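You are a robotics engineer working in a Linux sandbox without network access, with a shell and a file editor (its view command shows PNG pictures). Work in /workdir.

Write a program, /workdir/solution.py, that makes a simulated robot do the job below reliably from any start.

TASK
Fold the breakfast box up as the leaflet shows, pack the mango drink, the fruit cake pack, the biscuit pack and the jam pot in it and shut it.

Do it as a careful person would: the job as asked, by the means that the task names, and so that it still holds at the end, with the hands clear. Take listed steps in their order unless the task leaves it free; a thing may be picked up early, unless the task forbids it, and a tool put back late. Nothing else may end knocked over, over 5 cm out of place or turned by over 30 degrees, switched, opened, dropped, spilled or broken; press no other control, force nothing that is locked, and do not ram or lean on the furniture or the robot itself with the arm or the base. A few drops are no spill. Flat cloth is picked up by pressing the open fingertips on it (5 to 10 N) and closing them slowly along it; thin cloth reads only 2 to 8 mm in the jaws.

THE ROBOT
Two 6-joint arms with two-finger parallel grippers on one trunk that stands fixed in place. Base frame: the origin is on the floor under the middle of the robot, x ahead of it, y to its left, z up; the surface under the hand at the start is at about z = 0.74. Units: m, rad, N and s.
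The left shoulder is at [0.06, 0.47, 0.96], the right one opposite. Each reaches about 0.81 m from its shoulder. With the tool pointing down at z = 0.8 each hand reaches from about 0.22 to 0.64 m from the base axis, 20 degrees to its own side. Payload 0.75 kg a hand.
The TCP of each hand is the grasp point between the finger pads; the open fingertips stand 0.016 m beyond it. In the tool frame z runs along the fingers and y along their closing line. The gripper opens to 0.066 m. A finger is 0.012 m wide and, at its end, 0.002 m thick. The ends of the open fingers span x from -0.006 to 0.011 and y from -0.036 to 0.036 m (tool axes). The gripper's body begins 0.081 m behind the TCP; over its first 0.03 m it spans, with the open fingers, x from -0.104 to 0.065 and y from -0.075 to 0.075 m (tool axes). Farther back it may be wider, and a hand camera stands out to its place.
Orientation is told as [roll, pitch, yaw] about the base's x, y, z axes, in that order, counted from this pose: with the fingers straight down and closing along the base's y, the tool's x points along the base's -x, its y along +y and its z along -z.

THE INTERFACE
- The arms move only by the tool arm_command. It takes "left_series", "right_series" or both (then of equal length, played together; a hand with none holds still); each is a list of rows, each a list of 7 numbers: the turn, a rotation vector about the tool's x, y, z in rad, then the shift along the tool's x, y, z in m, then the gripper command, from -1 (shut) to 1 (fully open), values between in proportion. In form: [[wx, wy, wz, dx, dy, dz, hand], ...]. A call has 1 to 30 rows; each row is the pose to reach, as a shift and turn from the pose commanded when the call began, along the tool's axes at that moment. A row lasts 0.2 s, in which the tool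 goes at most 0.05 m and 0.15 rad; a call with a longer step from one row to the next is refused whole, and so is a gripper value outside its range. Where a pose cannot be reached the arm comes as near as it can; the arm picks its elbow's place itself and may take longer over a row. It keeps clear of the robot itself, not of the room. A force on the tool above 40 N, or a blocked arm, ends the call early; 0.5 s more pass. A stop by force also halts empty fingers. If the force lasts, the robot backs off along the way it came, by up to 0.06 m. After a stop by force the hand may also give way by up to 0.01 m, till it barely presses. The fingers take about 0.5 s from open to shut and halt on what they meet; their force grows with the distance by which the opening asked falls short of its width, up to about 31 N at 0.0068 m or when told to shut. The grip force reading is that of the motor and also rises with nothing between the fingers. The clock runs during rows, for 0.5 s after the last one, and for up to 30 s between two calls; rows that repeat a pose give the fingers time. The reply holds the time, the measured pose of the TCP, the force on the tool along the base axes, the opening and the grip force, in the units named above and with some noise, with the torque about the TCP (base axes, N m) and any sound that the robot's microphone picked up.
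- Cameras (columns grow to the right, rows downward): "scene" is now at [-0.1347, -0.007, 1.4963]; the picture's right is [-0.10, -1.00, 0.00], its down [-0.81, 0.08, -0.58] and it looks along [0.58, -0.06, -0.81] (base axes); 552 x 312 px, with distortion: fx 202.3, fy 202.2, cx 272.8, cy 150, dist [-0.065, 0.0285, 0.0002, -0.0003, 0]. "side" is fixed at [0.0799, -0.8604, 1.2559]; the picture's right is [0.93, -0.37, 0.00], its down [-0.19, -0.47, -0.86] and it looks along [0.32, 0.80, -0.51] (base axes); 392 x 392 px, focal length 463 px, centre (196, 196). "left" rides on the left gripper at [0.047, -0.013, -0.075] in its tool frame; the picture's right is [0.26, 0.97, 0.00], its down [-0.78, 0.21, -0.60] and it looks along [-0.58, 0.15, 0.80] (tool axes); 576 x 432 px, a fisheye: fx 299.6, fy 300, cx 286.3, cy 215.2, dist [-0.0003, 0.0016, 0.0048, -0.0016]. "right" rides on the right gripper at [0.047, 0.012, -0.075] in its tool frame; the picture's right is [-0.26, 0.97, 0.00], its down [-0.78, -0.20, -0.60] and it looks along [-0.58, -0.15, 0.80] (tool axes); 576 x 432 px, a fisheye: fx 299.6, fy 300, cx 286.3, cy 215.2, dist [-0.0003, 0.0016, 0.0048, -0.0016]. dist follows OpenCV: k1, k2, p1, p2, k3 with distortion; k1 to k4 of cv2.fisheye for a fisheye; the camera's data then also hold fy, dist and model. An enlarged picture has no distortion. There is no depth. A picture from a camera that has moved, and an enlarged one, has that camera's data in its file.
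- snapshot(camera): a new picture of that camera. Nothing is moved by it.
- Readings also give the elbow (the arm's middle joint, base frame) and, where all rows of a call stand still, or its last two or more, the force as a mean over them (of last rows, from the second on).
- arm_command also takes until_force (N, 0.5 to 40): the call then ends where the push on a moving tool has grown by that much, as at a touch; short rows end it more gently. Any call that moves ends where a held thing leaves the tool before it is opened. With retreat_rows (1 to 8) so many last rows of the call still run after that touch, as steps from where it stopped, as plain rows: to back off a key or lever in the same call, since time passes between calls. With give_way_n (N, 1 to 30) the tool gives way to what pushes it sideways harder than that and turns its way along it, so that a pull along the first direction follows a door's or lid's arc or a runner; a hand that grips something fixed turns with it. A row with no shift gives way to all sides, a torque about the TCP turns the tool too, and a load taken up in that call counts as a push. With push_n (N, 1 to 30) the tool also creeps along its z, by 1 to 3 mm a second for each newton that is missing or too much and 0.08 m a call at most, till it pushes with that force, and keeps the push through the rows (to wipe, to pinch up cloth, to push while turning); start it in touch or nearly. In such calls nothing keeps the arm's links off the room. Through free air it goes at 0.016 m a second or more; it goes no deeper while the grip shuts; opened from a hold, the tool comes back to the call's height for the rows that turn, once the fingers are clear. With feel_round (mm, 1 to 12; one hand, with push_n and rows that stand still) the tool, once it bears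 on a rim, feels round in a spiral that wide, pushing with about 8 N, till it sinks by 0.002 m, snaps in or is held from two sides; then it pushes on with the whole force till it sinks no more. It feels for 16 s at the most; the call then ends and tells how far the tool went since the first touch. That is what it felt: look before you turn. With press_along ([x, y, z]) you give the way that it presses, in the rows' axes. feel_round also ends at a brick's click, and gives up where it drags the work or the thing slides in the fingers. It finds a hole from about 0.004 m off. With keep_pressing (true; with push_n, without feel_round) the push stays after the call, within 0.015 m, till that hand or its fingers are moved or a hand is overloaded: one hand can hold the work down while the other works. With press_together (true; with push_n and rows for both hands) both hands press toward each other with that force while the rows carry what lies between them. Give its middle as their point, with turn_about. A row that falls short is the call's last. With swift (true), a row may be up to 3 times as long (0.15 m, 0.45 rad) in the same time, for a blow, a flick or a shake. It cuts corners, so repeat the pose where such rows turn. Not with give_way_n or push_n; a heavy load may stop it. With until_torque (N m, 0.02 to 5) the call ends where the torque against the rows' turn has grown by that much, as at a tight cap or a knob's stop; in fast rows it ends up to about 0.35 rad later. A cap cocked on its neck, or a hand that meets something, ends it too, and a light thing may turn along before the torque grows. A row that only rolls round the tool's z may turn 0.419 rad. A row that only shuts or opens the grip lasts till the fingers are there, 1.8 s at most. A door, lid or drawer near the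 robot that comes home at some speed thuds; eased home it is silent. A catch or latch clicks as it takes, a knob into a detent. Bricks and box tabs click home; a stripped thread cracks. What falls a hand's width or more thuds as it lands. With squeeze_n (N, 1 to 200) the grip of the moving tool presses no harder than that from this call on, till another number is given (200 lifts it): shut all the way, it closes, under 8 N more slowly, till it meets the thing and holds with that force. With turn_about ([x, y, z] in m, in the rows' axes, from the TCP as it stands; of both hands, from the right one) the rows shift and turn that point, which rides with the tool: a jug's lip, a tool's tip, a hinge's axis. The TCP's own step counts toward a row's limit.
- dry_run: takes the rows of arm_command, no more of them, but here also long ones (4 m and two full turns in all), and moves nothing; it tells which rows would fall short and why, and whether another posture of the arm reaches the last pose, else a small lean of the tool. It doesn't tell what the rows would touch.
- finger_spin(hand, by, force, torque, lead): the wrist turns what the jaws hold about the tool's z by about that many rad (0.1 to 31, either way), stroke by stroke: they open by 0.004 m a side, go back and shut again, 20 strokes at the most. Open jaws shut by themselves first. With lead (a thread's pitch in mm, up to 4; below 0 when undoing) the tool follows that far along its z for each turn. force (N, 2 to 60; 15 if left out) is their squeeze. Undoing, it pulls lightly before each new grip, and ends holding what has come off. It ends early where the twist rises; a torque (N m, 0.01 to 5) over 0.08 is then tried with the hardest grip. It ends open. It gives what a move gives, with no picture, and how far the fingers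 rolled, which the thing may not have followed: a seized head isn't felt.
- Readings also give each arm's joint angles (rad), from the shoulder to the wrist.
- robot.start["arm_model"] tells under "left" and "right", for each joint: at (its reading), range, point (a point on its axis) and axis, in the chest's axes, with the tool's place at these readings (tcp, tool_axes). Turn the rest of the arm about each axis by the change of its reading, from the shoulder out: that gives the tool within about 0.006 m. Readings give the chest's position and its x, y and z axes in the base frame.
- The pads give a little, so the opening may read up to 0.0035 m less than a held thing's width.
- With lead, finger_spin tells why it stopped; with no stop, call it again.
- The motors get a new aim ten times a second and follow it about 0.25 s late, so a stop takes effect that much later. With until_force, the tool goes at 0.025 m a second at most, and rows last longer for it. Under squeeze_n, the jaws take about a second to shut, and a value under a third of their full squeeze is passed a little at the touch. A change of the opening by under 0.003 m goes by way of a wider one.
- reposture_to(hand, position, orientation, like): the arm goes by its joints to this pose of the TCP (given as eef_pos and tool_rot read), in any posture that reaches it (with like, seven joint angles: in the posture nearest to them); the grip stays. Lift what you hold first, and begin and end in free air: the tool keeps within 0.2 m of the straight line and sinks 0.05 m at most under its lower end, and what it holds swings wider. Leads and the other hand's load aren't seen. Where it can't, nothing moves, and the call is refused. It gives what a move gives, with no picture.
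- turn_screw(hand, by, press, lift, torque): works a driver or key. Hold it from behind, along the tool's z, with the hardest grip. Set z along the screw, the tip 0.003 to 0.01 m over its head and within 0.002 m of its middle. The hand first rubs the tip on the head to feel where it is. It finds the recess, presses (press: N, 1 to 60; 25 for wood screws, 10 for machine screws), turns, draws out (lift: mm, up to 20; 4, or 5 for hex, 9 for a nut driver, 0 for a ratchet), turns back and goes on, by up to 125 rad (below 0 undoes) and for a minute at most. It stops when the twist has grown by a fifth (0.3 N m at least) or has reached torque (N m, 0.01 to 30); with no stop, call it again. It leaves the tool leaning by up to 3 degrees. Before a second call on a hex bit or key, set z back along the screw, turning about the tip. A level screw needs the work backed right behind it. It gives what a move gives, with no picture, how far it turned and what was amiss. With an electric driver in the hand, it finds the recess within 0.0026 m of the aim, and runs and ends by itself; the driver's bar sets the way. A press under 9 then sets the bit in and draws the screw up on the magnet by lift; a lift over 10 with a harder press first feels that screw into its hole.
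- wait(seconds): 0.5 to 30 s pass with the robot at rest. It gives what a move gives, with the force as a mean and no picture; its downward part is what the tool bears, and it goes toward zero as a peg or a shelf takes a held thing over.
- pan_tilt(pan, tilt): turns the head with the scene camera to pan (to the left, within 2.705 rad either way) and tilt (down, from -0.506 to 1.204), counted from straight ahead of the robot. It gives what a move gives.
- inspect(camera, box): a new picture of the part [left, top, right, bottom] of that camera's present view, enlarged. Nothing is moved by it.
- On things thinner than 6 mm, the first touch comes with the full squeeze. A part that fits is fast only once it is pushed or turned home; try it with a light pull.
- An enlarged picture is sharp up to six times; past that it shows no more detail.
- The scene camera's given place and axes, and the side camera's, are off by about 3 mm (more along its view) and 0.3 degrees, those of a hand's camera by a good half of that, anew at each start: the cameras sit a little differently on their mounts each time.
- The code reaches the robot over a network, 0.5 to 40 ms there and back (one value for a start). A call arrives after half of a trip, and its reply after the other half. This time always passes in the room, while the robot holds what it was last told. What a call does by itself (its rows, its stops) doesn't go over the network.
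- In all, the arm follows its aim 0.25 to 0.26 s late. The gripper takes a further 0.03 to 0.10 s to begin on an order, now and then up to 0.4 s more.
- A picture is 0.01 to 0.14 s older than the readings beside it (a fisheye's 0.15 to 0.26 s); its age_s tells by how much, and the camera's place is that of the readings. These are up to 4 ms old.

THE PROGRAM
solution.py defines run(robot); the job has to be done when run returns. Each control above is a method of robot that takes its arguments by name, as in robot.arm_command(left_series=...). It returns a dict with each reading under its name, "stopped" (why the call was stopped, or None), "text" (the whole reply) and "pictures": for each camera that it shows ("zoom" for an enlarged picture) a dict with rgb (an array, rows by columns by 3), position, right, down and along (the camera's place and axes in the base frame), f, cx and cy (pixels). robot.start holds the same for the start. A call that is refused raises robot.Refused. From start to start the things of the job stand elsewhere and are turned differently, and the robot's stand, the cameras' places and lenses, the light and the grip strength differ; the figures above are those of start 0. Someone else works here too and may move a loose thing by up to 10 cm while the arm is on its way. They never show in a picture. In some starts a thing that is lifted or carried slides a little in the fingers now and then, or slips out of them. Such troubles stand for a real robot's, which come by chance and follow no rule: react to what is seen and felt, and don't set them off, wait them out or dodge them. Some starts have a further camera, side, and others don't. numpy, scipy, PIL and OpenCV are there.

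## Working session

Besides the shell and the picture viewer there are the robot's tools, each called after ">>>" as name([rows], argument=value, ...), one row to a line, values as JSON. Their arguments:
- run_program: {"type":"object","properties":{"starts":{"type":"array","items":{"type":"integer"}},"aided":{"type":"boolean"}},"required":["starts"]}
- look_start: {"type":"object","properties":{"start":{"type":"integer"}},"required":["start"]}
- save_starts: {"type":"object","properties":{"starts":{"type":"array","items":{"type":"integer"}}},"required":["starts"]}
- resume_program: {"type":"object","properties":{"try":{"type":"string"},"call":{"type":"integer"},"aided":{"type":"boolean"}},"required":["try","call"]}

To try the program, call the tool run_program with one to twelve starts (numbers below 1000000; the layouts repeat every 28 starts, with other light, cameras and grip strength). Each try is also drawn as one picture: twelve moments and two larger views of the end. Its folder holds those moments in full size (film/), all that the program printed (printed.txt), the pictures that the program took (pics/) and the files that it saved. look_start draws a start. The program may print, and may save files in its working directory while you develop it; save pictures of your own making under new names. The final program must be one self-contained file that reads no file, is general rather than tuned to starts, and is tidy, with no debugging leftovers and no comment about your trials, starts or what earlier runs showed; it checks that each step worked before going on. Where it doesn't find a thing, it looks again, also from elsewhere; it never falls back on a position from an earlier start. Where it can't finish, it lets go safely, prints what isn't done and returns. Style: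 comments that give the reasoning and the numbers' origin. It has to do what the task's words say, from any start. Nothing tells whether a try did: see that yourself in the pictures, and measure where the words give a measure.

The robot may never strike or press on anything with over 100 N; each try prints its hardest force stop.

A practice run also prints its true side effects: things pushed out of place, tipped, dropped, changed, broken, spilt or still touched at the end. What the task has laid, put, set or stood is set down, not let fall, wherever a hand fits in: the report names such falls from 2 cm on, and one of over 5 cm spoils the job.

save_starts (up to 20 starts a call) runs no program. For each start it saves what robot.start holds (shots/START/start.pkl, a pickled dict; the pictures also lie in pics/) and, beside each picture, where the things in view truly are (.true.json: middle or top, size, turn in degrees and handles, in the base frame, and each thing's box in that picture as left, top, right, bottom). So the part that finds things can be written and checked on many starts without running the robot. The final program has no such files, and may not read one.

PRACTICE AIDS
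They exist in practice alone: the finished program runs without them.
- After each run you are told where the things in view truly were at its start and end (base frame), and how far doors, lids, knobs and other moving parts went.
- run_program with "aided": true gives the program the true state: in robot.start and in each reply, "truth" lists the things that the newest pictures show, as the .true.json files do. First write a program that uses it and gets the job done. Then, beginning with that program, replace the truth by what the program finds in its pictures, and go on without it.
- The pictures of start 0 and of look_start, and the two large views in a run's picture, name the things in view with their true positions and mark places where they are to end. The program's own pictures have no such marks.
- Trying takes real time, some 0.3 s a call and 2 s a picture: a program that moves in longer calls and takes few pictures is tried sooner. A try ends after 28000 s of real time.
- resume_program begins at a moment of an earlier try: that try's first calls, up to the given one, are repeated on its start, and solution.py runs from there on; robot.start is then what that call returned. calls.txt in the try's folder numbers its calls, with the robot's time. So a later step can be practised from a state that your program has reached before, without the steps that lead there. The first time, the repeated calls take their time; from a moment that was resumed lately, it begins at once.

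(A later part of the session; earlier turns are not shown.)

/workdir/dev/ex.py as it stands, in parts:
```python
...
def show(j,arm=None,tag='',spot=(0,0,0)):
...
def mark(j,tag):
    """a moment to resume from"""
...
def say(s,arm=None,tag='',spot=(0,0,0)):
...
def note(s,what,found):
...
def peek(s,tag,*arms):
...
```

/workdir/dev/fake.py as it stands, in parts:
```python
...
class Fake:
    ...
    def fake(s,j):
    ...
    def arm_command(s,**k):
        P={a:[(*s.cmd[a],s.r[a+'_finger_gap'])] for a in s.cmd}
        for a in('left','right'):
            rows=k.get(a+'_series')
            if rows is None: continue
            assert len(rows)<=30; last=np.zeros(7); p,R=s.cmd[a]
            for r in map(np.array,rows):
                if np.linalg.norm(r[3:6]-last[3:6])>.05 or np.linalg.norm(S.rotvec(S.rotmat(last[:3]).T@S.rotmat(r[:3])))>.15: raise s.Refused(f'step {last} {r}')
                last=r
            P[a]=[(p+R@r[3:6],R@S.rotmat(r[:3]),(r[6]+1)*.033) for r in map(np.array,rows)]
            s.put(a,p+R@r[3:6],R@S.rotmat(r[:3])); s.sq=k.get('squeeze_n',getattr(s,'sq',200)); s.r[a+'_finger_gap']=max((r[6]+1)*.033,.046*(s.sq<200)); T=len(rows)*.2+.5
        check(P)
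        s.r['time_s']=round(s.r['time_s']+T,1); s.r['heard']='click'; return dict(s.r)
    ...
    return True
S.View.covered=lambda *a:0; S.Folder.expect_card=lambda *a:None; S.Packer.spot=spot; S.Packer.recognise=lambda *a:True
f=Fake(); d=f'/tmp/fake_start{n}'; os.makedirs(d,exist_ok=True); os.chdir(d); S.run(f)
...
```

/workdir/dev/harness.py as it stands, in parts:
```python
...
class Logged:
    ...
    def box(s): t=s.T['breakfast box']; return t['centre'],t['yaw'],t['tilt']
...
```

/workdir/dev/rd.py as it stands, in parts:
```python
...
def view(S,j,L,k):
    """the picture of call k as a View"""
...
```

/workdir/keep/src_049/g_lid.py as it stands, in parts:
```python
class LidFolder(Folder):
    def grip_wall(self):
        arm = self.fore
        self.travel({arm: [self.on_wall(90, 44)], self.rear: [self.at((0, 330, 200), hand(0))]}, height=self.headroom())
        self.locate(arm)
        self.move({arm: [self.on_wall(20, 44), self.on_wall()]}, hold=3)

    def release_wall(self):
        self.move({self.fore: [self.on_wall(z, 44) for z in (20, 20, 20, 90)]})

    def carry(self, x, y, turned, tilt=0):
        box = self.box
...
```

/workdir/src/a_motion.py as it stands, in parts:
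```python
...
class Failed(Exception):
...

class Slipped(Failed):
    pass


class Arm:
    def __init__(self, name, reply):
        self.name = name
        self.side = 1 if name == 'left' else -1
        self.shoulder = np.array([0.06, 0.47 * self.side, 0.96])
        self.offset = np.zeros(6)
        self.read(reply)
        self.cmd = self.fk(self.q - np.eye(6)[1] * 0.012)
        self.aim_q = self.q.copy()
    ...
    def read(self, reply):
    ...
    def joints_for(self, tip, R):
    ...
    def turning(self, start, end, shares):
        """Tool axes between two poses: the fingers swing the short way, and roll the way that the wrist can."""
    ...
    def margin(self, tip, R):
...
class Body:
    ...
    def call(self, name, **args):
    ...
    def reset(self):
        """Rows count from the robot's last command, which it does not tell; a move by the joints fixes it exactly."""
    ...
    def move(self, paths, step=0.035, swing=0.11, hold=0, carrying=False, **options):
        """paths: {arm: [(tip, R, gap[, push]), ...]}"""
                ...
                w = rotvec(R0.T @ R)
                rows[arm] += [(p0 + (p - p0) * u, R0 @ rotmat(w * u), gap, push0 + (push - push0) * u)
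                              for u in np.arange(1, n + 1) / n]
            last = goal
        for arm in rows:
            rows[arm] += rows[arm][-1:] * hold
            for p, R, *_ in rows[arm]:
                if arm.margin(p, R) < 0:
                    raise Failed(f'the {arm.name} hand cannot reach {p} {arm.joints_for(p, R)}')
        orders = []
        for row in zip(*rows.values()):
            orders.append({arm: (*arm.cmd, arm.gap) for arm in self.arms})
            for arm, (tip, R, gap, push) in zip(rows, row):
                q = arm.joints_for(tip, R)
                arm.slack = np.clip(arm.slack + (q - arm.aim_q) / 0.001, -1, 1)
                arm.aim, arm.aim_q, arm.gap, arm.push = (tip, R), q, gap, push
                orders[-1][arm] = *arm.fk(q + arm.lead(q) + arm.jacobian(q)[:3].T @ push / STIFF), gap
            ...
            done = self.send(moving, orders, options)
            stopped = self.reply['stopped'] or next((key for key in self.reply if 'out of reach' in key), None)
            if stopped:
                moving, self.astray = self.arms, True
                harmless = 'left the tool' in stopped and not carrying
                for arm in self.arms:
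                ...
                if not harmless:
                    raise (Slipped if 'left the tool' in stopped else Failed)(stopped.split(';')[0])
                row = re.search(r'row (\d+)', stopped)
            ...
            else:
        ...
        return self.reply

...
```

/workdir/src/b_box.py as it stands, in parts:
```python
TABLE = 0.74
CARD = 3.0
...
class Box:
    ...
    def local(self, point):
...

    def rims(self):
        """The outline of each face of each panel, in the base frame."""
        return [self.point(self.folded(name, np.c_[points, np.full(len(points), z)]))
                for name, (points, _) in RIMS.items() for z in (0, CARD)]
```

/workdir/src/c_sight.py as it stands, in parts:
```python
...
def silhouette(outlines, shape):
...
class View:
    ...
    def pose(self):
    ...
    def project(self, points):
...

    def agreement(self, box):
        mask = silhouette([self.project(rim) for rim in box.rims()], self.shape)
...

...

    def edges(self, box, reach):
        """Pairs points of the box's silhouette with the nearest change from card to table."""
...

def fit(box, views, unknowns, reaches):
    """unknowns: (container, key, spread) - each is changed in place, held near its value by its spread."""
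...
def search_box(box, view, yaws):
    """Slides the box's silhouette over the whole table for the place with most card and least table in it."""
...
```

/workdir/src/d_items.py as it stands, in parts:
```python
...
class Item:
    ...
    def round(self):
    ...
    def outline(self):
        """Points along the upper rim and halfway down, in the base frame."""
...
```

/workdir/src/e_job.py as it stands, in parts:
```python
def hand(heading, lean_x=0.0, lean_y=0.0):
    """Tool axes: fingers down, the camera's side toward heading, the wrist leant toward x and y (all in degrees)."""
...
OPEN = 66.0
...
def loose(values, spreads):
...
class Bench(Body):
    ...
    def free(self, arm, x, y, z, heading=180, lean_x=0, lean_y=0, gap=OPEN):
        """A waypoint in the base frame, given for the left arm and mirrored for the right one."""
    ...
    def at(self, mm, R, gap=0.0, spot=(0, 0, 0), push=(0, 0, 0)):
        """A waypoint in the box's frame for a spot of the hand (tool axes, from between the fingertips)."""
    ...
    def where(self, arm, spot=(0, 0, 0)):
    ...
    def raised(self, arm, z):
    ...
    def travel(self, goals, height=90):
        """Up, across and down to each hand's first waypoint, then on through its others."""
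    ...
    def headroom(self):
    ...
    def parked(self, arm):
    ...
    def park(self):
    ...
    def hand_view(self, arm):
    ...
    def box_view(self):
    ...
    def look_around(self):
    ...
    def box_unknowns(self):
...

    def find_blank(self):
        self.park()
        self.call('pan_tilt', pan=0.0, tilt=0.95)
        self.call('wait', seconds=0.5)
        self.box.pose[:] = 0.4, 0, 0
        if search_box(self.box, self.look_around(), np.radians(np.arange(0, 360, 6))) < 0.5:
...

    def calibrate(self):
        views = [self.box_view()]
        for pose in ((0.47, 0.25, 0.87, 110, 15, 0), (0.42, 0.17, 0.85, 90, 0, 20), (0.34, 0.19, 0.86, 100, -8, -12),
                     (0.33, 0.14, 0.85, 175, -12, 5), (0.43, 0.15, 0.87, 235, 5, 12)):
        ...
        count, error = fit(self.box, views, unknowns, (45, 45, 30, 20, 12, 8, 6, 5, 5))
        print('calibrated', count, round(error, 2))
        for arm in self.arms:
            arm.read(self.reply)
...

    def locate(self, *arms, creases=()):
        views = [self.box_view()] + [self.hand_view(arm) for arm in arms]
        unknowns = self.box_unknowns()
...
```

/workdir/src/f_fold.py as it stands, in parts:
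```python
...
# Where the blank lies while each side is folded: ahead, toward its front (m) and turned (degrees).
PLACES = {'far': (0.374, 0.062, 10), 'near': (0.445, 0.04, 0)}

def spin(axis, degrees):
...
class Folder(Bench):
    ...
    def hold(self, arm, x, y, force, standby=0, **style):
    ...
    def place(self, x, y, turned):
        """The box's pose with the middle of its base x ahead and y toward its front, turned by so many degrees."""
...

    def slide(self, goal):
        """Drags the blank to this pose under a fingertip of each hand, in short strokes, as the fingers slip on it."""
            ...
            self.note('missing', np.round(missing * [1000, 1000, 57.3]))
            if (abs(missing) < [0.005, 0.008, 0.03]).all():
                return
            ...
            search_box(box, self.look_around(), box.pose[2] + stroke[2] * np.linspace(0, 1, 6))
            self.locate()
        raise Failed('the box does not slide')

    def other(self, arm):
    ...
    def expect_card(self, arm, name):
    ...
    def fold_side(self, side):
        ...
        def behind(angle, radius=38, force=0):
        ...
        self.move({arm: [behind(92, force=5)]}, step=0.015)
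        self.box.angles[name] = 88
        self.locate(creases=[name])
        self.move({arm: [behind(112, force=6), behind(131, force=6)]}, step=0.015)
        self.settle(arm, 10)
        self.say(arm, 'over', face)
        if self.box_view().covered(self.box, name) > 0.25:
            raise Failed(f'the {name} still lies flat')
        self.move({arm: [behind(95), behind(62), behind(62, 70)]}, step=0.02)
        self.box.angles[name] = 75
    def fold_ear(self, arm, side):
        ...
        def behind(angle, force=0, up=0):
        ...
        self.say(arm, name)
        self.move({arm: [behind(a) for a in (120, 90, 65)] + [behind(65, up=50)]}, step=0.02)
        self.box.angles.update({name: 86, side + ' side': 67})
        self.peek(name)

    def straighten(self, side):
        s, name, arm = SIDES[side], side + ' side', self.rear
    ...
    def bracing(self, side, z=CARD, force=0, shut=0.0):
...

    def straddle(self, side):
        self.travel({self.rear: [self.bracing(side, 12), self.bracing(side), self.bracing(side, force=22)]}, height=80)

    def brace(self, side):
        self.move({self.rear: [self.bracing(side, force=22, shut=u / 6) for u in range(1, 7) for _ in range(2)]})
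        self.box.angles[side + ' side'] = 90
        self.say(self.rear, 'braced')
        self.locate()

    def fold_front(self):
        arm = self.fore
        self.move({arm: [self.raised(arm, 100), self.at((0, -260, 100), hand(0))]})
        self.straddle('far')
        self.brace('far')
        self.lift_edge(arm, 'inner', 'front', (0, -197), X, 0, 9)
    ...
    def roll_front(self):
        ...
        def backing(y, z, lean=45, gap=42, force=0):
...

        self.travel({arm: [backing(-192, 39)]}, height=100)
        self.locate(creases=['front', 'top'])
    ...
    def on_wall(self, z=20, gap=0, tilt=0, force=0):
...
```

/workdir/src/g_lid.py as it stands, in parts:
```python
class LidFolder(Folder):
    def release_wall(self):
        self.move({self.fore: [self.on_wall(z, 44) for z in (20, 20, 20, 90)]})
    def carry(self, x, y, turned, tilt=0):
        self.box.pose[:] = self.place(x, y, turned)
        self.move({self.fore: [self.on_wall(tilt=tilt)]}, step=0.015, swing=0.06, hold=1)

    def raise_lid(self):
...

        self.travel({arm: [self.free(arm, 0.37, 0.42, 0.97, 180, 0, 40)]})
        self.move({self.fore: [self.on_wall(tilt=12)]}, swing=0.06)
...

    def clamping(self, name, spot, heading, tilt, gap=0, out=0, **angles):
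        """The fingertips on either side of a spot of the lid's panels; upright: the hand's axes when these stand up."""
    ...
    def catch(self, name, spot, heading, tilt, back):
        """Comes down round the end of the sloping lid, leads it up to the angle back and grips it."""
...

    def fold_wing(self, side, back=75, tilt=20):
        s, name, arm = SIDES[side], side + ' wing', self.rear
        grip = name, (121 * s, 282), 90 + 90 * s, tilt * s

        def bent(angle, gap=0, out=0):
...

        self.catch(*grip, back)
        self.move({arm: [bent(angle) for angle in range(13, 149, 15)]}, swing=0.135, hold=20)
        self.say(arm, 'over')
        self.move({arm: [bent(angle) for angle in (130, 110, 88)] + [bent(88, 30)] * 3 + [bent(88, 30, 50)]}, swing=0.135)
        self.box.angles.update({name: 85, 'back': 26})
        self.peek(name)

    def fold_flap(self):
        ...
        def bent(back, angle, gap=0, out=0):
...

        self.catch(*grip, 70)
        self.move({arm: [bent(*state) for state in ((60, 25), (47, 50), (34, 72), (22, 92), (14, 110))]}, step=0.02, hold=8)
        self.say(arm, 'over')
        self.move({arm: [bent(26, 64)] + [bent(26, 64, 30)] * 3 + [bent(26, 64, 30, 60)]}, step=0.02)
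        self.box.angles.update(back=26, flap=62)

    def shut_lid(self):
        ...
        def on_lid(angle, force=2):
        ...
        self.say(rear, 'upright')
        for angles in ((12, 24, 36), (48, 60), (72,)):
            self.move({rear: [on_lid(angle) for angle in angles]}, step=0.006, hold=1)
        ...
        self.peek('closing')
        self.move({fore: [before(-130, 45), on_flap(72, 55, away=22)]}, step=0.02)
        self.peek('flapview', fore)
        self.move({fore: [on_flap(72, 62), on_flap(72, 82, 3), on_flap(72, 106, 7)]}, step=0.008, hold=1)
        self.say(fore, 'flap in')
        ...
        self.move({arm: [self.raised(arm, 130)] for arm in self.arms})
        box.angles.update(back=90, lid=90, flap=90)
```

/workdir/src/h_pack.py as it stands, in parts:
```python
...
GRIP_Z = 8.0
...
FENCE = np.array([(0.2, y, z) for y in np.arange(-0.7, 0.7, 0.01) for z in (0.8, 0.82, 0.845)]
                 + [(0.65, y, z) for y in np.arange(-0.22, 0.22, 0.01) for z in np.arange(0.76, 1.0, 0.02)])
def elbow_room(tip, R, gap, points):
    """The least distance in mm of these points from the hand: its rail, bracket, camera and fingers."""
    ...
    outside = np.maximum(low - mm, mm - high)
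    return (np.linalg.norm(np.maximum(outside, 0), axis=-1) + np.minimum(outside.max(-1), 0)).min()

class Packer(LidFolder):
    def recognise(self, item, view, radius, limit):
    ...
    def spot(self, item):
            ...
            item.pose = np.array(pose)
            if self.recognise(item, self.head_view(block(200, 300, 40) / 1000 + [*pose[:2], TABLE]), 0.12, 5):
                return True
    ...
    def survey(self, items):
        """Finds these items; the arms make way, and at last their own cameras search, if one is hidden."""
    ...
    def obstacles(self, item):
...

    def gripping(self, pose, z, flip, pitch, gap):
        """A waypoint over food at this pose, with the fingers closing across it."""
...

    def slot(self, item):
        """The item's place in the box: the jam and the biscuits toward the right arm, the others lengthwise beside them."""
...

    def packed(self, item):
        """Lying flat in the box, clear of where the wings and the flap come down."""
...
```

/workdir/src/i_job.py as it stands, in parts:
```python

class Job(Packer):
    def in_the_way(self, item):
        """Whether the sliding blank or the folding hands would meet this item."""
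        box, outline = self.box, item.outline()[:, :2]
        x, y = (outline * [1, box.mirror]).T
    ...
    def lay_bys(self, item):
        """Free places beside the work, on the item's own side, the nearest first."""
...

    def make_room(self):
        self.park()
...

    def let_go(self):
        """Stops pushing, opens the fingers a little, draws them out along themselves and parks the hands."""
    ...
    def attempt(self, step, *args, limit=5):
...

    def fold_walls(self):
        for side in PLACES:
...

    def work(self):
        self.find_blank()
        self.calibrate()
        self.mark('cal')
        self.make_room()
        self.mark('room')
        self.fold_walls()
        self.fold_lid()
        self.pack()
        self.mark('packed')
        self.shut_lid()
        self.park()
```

```bash
cd /workdir && python3 - <<'EOF'
def edit(p,*pairs):
    s=open(p).read()
    for a,b in pairs:
        if isinstance(a,tuple):
            i=s.index(a[0]); k=s.index(a[1],i) if a[1] else len(s); s=s[:i]+b+s[k:]
        else:
            assert a in s,(p,a); s=s.replace(a,b)
    open(p,'w').write(s)
import inspect; open('/workdir/dev/ed.py','w').write('''def edit(p,*pairs):
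    p='/workdir/'+p; s=open(p).read()
    for a,b in pairs:
        if isinstance(a,tuple):
            i=s.index(a[0]); k=s.index(a[1],i) if a[1] else len(s); s=s[:i]+b+s[k:]
        else:
            assert a in s,(p,a); s=s.replace(a,b)
    open(p,'w').write(s)
''')
edit('src/b_box.py',("def rims(self):","def rims(self, **angles):"),("np.full(len(points), z)]))","np.full(len(points), z)], **angles))"))
edit('src/c_sight.py',(("    def agreement","    def edges"),'''    def outline(self, box, **angles):
        return silhouette([self.project(rim) for rim in box.rims(**angles)], self.shape)

    def bare(self, box):
        """The share of the box's silhouette that shows table, not counting what the arms hide."""
        inside = self.outline(box) > 0
        return (self.table[inside].sum() + 1) / ((self.table + self.card)[inside].sum() + 1)

    def doubt(self, box, angles):
        """The pixels that the box would cover only with these other angles: those that show card, and all."""
        only = self.outline(box, **angles) > cv2.dilate(self.outline(box), np.ones((9, 9), np.uint8))
        return np.array([self.card[only].sum(), only.sum()])

'''))
edit('src/a_motion.py',('''class Arm:''','''class OutOfReach(Failed):
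    pass


class Arm:'''),
("raise (Slipped if 'left the tool' in stopped else Failed)(stopped.split(';')[0])","raise (OutOfReach if 'out of reach' in stopped else Failed)(stopped.split(';')[0])"),
('''class Slipped(Failed):
    pass


''',''),
("raise Failed(f'the {arm.name} hand cannot reach {p} {arm.joints_for(p, R)}')","raise Failed(f'the {arm.name} hand cannot reach {p.round(3)} {arm.joints_for(p, R)}')"))
edit('src/e_job.py',(("    def find_blank","    def calibrate"),'''    def find_box(self):
        """Searches the whole table, and again with the head turned if the box does not show."""
        for pan in (0.0, 0.35, -0.35):
            self.call('pan_tilt', pan=pan, tilt=0.95)
            self.call('wait', seconds=0.5)
            self.box.pose[:2] = 0.4, 0
            if search_box(self.box, self.look_around(), np.radians(np.arange(0, 360, 6))) > 0.5:
                fit(self.box, [self.scene], self.box_unknowns(), (6, 4, 3))
                return
        raise Failed('the box is not to be seen')

'''),
("        print('calibrated', count, round(error, 2))\n","        self.note('calibrated', (count, round(error, 2)))\n"),
("        views = [self.box_view()]\n        for pose","""        self.park()
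        self.find_box()
        views = [self.box_view()]
        for pose"""),
(("\n    def locate",None),'''        if count < 900 or error > 0.4:
            raise Failed('the cameras do not agree on where the blank lies')
        self.box.mirror = -1 if np.cos(self.box.pose[2]) > 0 else 1
        self.fore, self.rear = self.arms[::self.box.mirror]

    def locate(self, *arms, creases=()):
        views = [self.box_view()] + [self.hand_view(arm) for arm in arms]
        unknowns = self.box_unknowns()
        fit(self.box, views[:1], unknowns, (20, 12, 8))
        unknowns += [(self.box.angles, name, 15.0) for name in creases]
        if arms:
            unknowns += loose(views[0].play, [0.002] * 2 + [0.001] * 3 + [0.01])
        count, _ = fit(self.box, views, unknowns, (20, 12, 8, 5, 5))
        self.note('located', (count, round(float(views[0].bare(self.box)), 3)))
        if count < 30 or views[0].bare(self.box) > 0.08:
            raise Failed('the box is not where it was')
        return views

    def confirm(self, views, complaint, **otherwise):
        """Fails if there is card where the box would have it only with the other angles."""
        card, area = sum(view.doubt(self.box, otherwise) for view in views)
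        self.note('doubt', (otherwise, round(card), round(area)))
        if card > 0.4 * area + 30:
            self.box.angles.update(otherwise)
            raise Failed(complaint)
'''))
edit('src/f_fold.py',
("    def slide(self, goal):","    def slide(self, goal, leeway=1):"),
("< [0.005, 0.008, 0.03]).all()","< leeway * np.array([0.005, 0.008, 0.03])).all()"),
("""        self.box.angles[name] = 88
        self.locate(creases=[name])
""","""        self.box.angles[name] = 88
        self.locate(creases=[name])
"""),
(("        if self.box_view().covered","        self.move({arm: [behind(95)"),"""        self.box.angles[name] = 128
        self.confirm([self.box_view()], f'the {name} still lies flat', **{name: 0})
"""),
("""side + ' side': 67})
        self.peek(name)
""","""side + ' side': 66})
        self.confirm(self.locate(arm), f'the {name} still stands out', **{name: 0})
"""),
("[behind(65, up=50)]}","[behind(65, up=50)] * 2}"),
("""    def straighten(self""","""    def fold_ears(self, side):
        if self.tries:
            self.slide(self.place(*PLACES[side]), leeway=3)
            self.hold(self.rear, -15, 38, 20)
        self.fold_ear(self.fore, side)
        self.hold(self.fore, -15, -60, 12, 30)
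        self.fold_ear(self.rear, side)
        self.straighten(side)

    def straighten(self"""),
(("    def straddle","        self.move({self.rear: [self.bracing(side, force=22, shut"),'''    def brace(self, side):
        self.move({arm: [self.raised(arm, 100)] for arm in self.arms})
        self.locate(creases=['far side', 'near side'])
        self.slide(self.place(*PLACES['near']), leeway=5)
        self.travel({self.rear: [self.bracing(side, 12), self.bracing(side), self.bracing(side, force=22)],
                     self.fore: [self.at((0, -260, 100), hand(0))]}, height=self.headroom())
'''),
("""        self.move({arm: [self.raised(arm, 100), self.at((0, -260, 100), hand(0))]})
        self.straddle('far')
""",""),
("""        self.travel({arm: [backing(-192, 39)]}""","""        if self.tries:
            self.brace('far')
        self.travel({arm: [backing(-192, 39)]}"""),
)
edit('src/g_lid.py',
("    def release_wall",'''    def grip_wall(self):
        arm = self.fore
        self.travel({arm: [self.on_wall(90, 44)], self.rear: self.parked(self.rear)}, height=self.headroom())
        if self.astray:
            self.reset()
        self.locate(arm, creases=['back'])
        self.move({arm: [self.on_wall(20, 44), self.on_wall()]}, hold=3)
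        self.expect_card(arm, 'front wall')

    def release_wall'''),
("""        self.travel({arm: [self.free(arm, 0.37, 0.42""","""        self.grip_wall()
        self.travel({arm: [self.free(arm, 0.37, 0.42"""),
("step=0.015, swing=0.06, hold=1)\n","step=0.015, swing=0.06, hold=1, carrying=True)\n"),
("def fold_wing(self, side, back=75, tilt=20):","def fold_wing(self, side):"),
("        grip = name, (121 * s, 282), 90 + 90 * s, tilt * s\n","        grip = name, (124 * s, 281), 90 + 90 * s, 26 * s\n        ahead, back = {'near': (0.432, 68), 'far': (0.39, 58)}[side]\n"),
("        self.catch(*grip, back)\n","        self.present(ahead)\n        self.catch(*grip, back)\n"),
("        self.catch(*grip, 70)\n","        self.present(0.39)\n        self.catch(*grip, 70)\n"),
("range(13, 149, 15)]}, swing=0.135, hold=20)","range(8, 159, 15)]}, swing=0.135, hold=25)"),
("(130, 110, 88)] + [bent(88, 30)] * 3 + [bent(88, 30, 50)]","(136, 114, 92)] + [bent(92, 30)] * 3 + [bent(92, 30, 50)] * 2"),
("""{name: 85, 'back': 26})
        self.peek(name)
""","""{name: 88, 'back': 26})
        self.confirm(self.locate(creases=['back']), f'the {name} still stands out', **{name: 0})
"""),
("[bent(26, 64, 30, 60)]}","[bent(26, 64, 30, 60)] * 2}"),
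("        self.box.angles.update(back=26, flap=62)\n","""        self.box.angles.update(back=24, flap=60)
        self.confirm(self.locate(creases=['back']), 'the flap still stands out', flap=0)

    def set_out(self):
        if self.tries:
            self.grip_wall()
        self.carry(*PLACES['packing'])
        self.release_wall()
"""),
("    def clamping(",'''    def present(self, ahead):
        """Holds the box by its front wall where the rear hand can work on the lid."""
        if self.tries:
            self.grip_wall()
        self.carry(ahead, -0.01, -10)
        self.locate(creases=['back'])

    def clamping('''),
(("        for angles in ((12, 24","        self.move({fore: [before(-130"),'''        for angles in ((12, 24, 36), (44, 52), (62, 72)):
            self.move({rear: [on_lid(angle) for angle in angles]}, step=0.006, hold=1)
            self.say(rear, (angles, round(1000 * float(np.linalg.norm(rear.aim[0] - rear.tip)))))
            if np.linalg.norm(rear.aim[0] - rear.tip) > 0.013:
                raise Failed('a wing sits on a side wall')
'''),
("        self.peek('flapview', fore)\n",""),
("        self.locate()\n        self.move({fore: [before(-94","        self.locate(creases=['back', 'lid'])\n        self.move({fore: [before(-94"),
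("""        box.angles.update(back=90, lid=90, flap=90)
""","""        box.angles.update(back=90, lid=90, flap=90)
        self.park()
        self.call('wait', seconds=3)
        views = self.locate()
        for otherwise in ({'lid': 75}, {'flap': 10}, {'near wing': 30}, {'far wing': 30}):
            self.confirm(views, 'the lid is not shut', **otherwise)
"""))
edit('src/f_fold.py',("'near': (0.445, 0.04, 0)}","'near': (0.445, 0.04, 0), 'packing': (0.395, 0.02, 0)}"))
edit('src/h_pack.py',(("    def gripping","    def slot"),'''    def gripping(self, pose, z, gap, flip, pitch, lean=0):
        """A waypoint over food at this pose, with the fingers closing across it."""
        R = hand(np.degrees(pose[2]) + flip) @ spin(X, lean) @ spin(Y, pitch)
        return np.array([*pose[:2], TABLE + z / 1000]), R, gap / 1000

    def plan_grip(self, item, goals, z):
        """Chooses the arm, how it takes the item and the goal, for most room and reach at both ends."""
        points, width = np.r_[self.obstacles(item), FENCE], item.size[1]

        def ease(arm, pose, z, *style):
            low, high = (self.gripping(pose, height, *style) for height in (z, 175))
            near = points[np.linalg.norm(points - low[0], axis=1) < 0.2]
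            return min(elbow_room(*low, near) + 3, 50 * arm.margin(*low[:2]), 50 * arm.margin(*high[:2]))

        options = []
        for arm in self.arms:
            for pitch in (0, -10, 10, -20, 20, -30, 30):
                take = max((min(ease(arm, item.pose, GRIP_Z, gap, flip, pitch, lean), 0.6 * (gap - width))
                            - abs(lean) / 4, gap, flip, pitch, lean)
                           for flip in range(0, 360, 30 if item.round() else 180)
                           for gap in (OPEN, width + 8) for lean in (0, -10, 10))
                put = max((min(ease(arm, goal, z, width + 8, flip, pitch), 12), -k, flip)
                          for k, goal in enumerate(goals) for flip in (0, 180))
                options.append((min(take[0], put[0]) + 0.2 * (take[0] + put[0]) - abs(pitch) / 10,
                                (arm, take[1:], goals[-put[1]], (put[2], pitch))))
        score, plan = max(options, key=lambda option: option[0])
        self.note('plan', (round(float(score), 1), plan[0].name, plan[1], plan[3]))
        return plan

    def take(self, item, goals, z):
        """Grips the item once the hand's camera has seen it lie still under the fingers; returns the plan."""
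        for _ in range(4):
            plan = arm, (gap, *style), _, _ = self.plan_grip(item, goals, z)
            before = item.pose
            inside = abs(self.box.local([*before[:2], TABLE])).max() < 100
            hover = self.gripping(before, 66 if inside else item.size[2] + 25, OPEN, *style)
            near = np.linalg.norm(hover[0] - arm.tip) < 0.05
            self.travel({arm: [hover] * 2, self.other(arm): self.parked(self.other(arm))},
                        height=70 if near else self.headroom())
            if not self.recognise(item, self.hand_view(arm), 0.13, 7):
                raise Failed(f'the {item.name} is not where it was')
            turned = 0 if item.round() else (item.pose[2] - before[2] + np.pi / 2) % np.pi - np.pi / 2
            item.pose[2] = before[2] + turned
            if np.linalg.norm(item.pose[:2] - before[:2]) < 0.012 and abs(turned) < 0.25:
                break
        else:
            raise Failed(f'the {item.name} does not lie still')
        try:
            heights = max(item.size[2] + 12, 62 * inside), GRIP_Z + CARD * inside
            self.move({arm: [self.gripping(item.pose, height, gap, *style) for height in heights]}, step=0.012)
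        except OutOfReach:
            if arm.tip[2] > TABLE + (item.size[2] - 9) / 1000:
                raise
        self.move({arm: [(*arm.aim, 0.0)]}, hold=5, squeeze_n=item.squeeze)
        self.say(arm, 'gripped')
        if not -8 < 1000 * arm.opening - item.size[1] < 4:
            raise Failed(f'the {item.name} is not rightly in the fingers')
        return plan

    def convey(self, item, goals, floor=0):
        """Picks the item up and sets it down at one of the goals; returns the arm that did it."""
        arm, _, goal, style = self.take(item, goals, GRIP_Z + floor)
        start, width, points = arm.aim[0], arm.opening, self.obstacles(item)
        end, R, _ = self.gripping(goal, 1000 * (start[2] - TABLE) + floor, 0, *style)
        shares = np.linspace(0, 1, int(np.linalg.norm(end - start) / 0.025) + 3)
        line = start + np.outer(shares, end - start)
        # As low as the things on the way allow, with one rise and one descent.
        near = np.linalg.norm(line[:, None, :2] - points[:, :2], axis=2) < 0.07
        tops = np.where(near, points[:, 2], TABLE).max(1) + start[2] - TABLE + 0.022
        line[:, 2] = np.minimum(np.maximum.accumulate(tops), np.maximum.accumulate(tops[::-1])[::-1])
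        path = [(tip, axes, 0.0) for tip, axes in zip(line, arm.turning(arm.aim, (end, R), shares))]
        for leg, step in ((path[:1], 0.012), (path[1:], 0.028), ([(end, R, 0.0)], 0.012)):
            self.move({arm: leg}, step=step, carrying=True)
            if arm.opening < width - 0.008:
                raise Failed(f'the {item.name} has slipped out')
        self.say(arm, 'put')
        item.pose, resting = goal, arm.tip[2] - end[2]
        self.move({arm: [(*arm.aim, min(width + 0.011, OPEN / 1000))]}, hold=2, squeeze_n=200)
        self.move({arm: [self.raised(arm, 75)] * 2}, step=0.02)
        if not self.recognise(item, self.hand_view(arm), 0.1, 8) or resting > 0.015:
            raise Failed(f'the {item.name} does not lie where it was put')

'''),
("    return (np.linalg.norm(np.maximum(outside, 0), axis=-1) + np.minimum(outside.max(-1), 0)).min()","    return (np.linalg.norm(np.maximum(outside, 0), axis=-1) + np.minimum(outside.max(-1), 0)).min(initial=50)"),
("0.12, 5):","0.12, 6.5):"),
(("    def packed",None),'''    def stow(self, item):
        self.locate(creases=['back'])
        if (abs(self.place(*PLACES['packing']) - self.box.pose) > [0.035, 0.05, 0.25]).any():
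            self.grip_wall()
            self.carry(*PLACES['packing'])
            self.release_wall()
            self.locate(creases=['back'])
        self.park()
        self.survey([item])
        self.convey(item, [self.slot(item)], CARD)
        # Clear of where the wings and the flap come down.
        x, y, _ = self.box.local(item.outline()).T
        self.note('lies', np.round([abs(x).max(), y.min(), y.max()]))
        if abs(x).max() > 92 or y.min() < -82 or y.max() > 95:
            raise Failed(f'the {item.name} is in the way of the lid')
'''))
edit('src/i_job.py',(("    def make_room","    def let_go"),'''    def set_aside(self, item):
        if self.tries:
            self.survey(self.items)
        if self.in_the_way(item):
            self.convey(item, self.lay_bys(item))

    def take_stock(self):
        self.park()
        self.survey(self.items)
        self.locate(creases=['back'] if self.box.angles['back'] else [])

'''),
("""                self.locate()

""","""                self.find_box()

"""),
(("    def fold_walls",None),'''    def work(self):
        steps = [(self.calibrate,), (self.take_stock,), *((self.set_aside, item) for item in self.items)]
        steps += [(step, side) for side in ('far', 'near') for step in (self.fold_side, self.fold_ears)]
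        steps += [(self.fold_front,), (self.roll_front,), (self.raise_lid,), (self.fold_wing, 'near'),
                  (self.fold_wing, 'far'), (self.fold_flap,), (self.set_out,), (self.take_stock,)]
        steps += [*((self.stow, item) for item in self.items), (self.shut_lid,)]
        while self.done < len(steps):
            self.attempt(*steps[self.done])
            self.done += 1
            self.mark(f'{steps[self.done - 1][0].__name__}{self.done}')
'''),
("class Job(Packer):\n","class Job(Packer):\n    done = 0\n\n"))
edit('dev/fake.py',("S.View.covered=lambda *a:0;","S.View.bare=lambda *a:0; S.View.doubt=lambda *a:np.zeros(2);"),(".046*(s.sq<200)","{14:.044,5:.044,4.5:.049,200:0}[s.sq]"))
EOF
./mk.sh dev/e13.py; for n in 2 21; do CL=6 python3 dev/fake.py $n; grep -E "Trying|plan" /tmp/fake_start$n/dev.txt | head; done
```

```text
2 | sim time | 507.1 | lines | 358
    send:218<convey:1271<set_aside:1332 leaflet -2 rbracket
    send:218<roll_front:958<attempt:1351 hands -5 rrail/lcam
    send:218<roll_front:960<attempt:1351 hands -2 rrail/lcam
   plan (16.2, 'right', (66.0, 150, -10, 0), (180, -10))
   plan (7.1, 'right', (66.0, 330, 0, 0), (180, 0))
   plan (2.4, 'right', (66.0, 180, 0, 0), (180, 0))
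   plan (3.6, 'left', (66.0, 180, 10, 0), (180, 10))
   plan (6.7, 'left', (66.0, 0, 0, 0), (0, 0))
21 | sim time | 519.9 | lines | 362
    send:218<travel:614<take:1236 plate 5 rf2+
    send:218<roll_front:958<attempt:1351 hands -5 rrail/lcam
    send:218<roll_front:960<attempt:1351 hands -2 rrail/lcam
   plan (16.8, 'left', (66.0, 180, 0, 0), (180, 0))
   plan (7.1, 'right', (66.0, 330, 0, 0), (180, 0))
   plan (0.2, 'right', (53, 180, 0, -10), (180, 0))
   plan (3.6, 'left', (66.0, 180, -10, 0), (0, -10))
   plan (4.6, 'left', (66.0, 0, -10, -10), (0, -10))
```

```bash
cd /workdir && ls && wc -l src/*.py && cat mk.sh dev/e13.py
```

```text
dev
keep
last.sh
mk.sh
pics
runs
shots
solution.py
src
start0
  219 src/a_motion.py
   84 src/b_box.py
  167 src/c_sight.py
   87 src/d_items.py
  144 src/e_job.py
  281 src/f_fold.py
  150 src/g_lid.py
  169 src/h_pack.py
   67 src/i_job.py
 1368 total
#!/bin/bash
cd /workdir; cat src/*.py dev/harness.py dev/ex.py "$@" > solution.py
def experiment(robot):
    j=Job(robot); j.work(); j.box_view(); mark(j,'shut')
```

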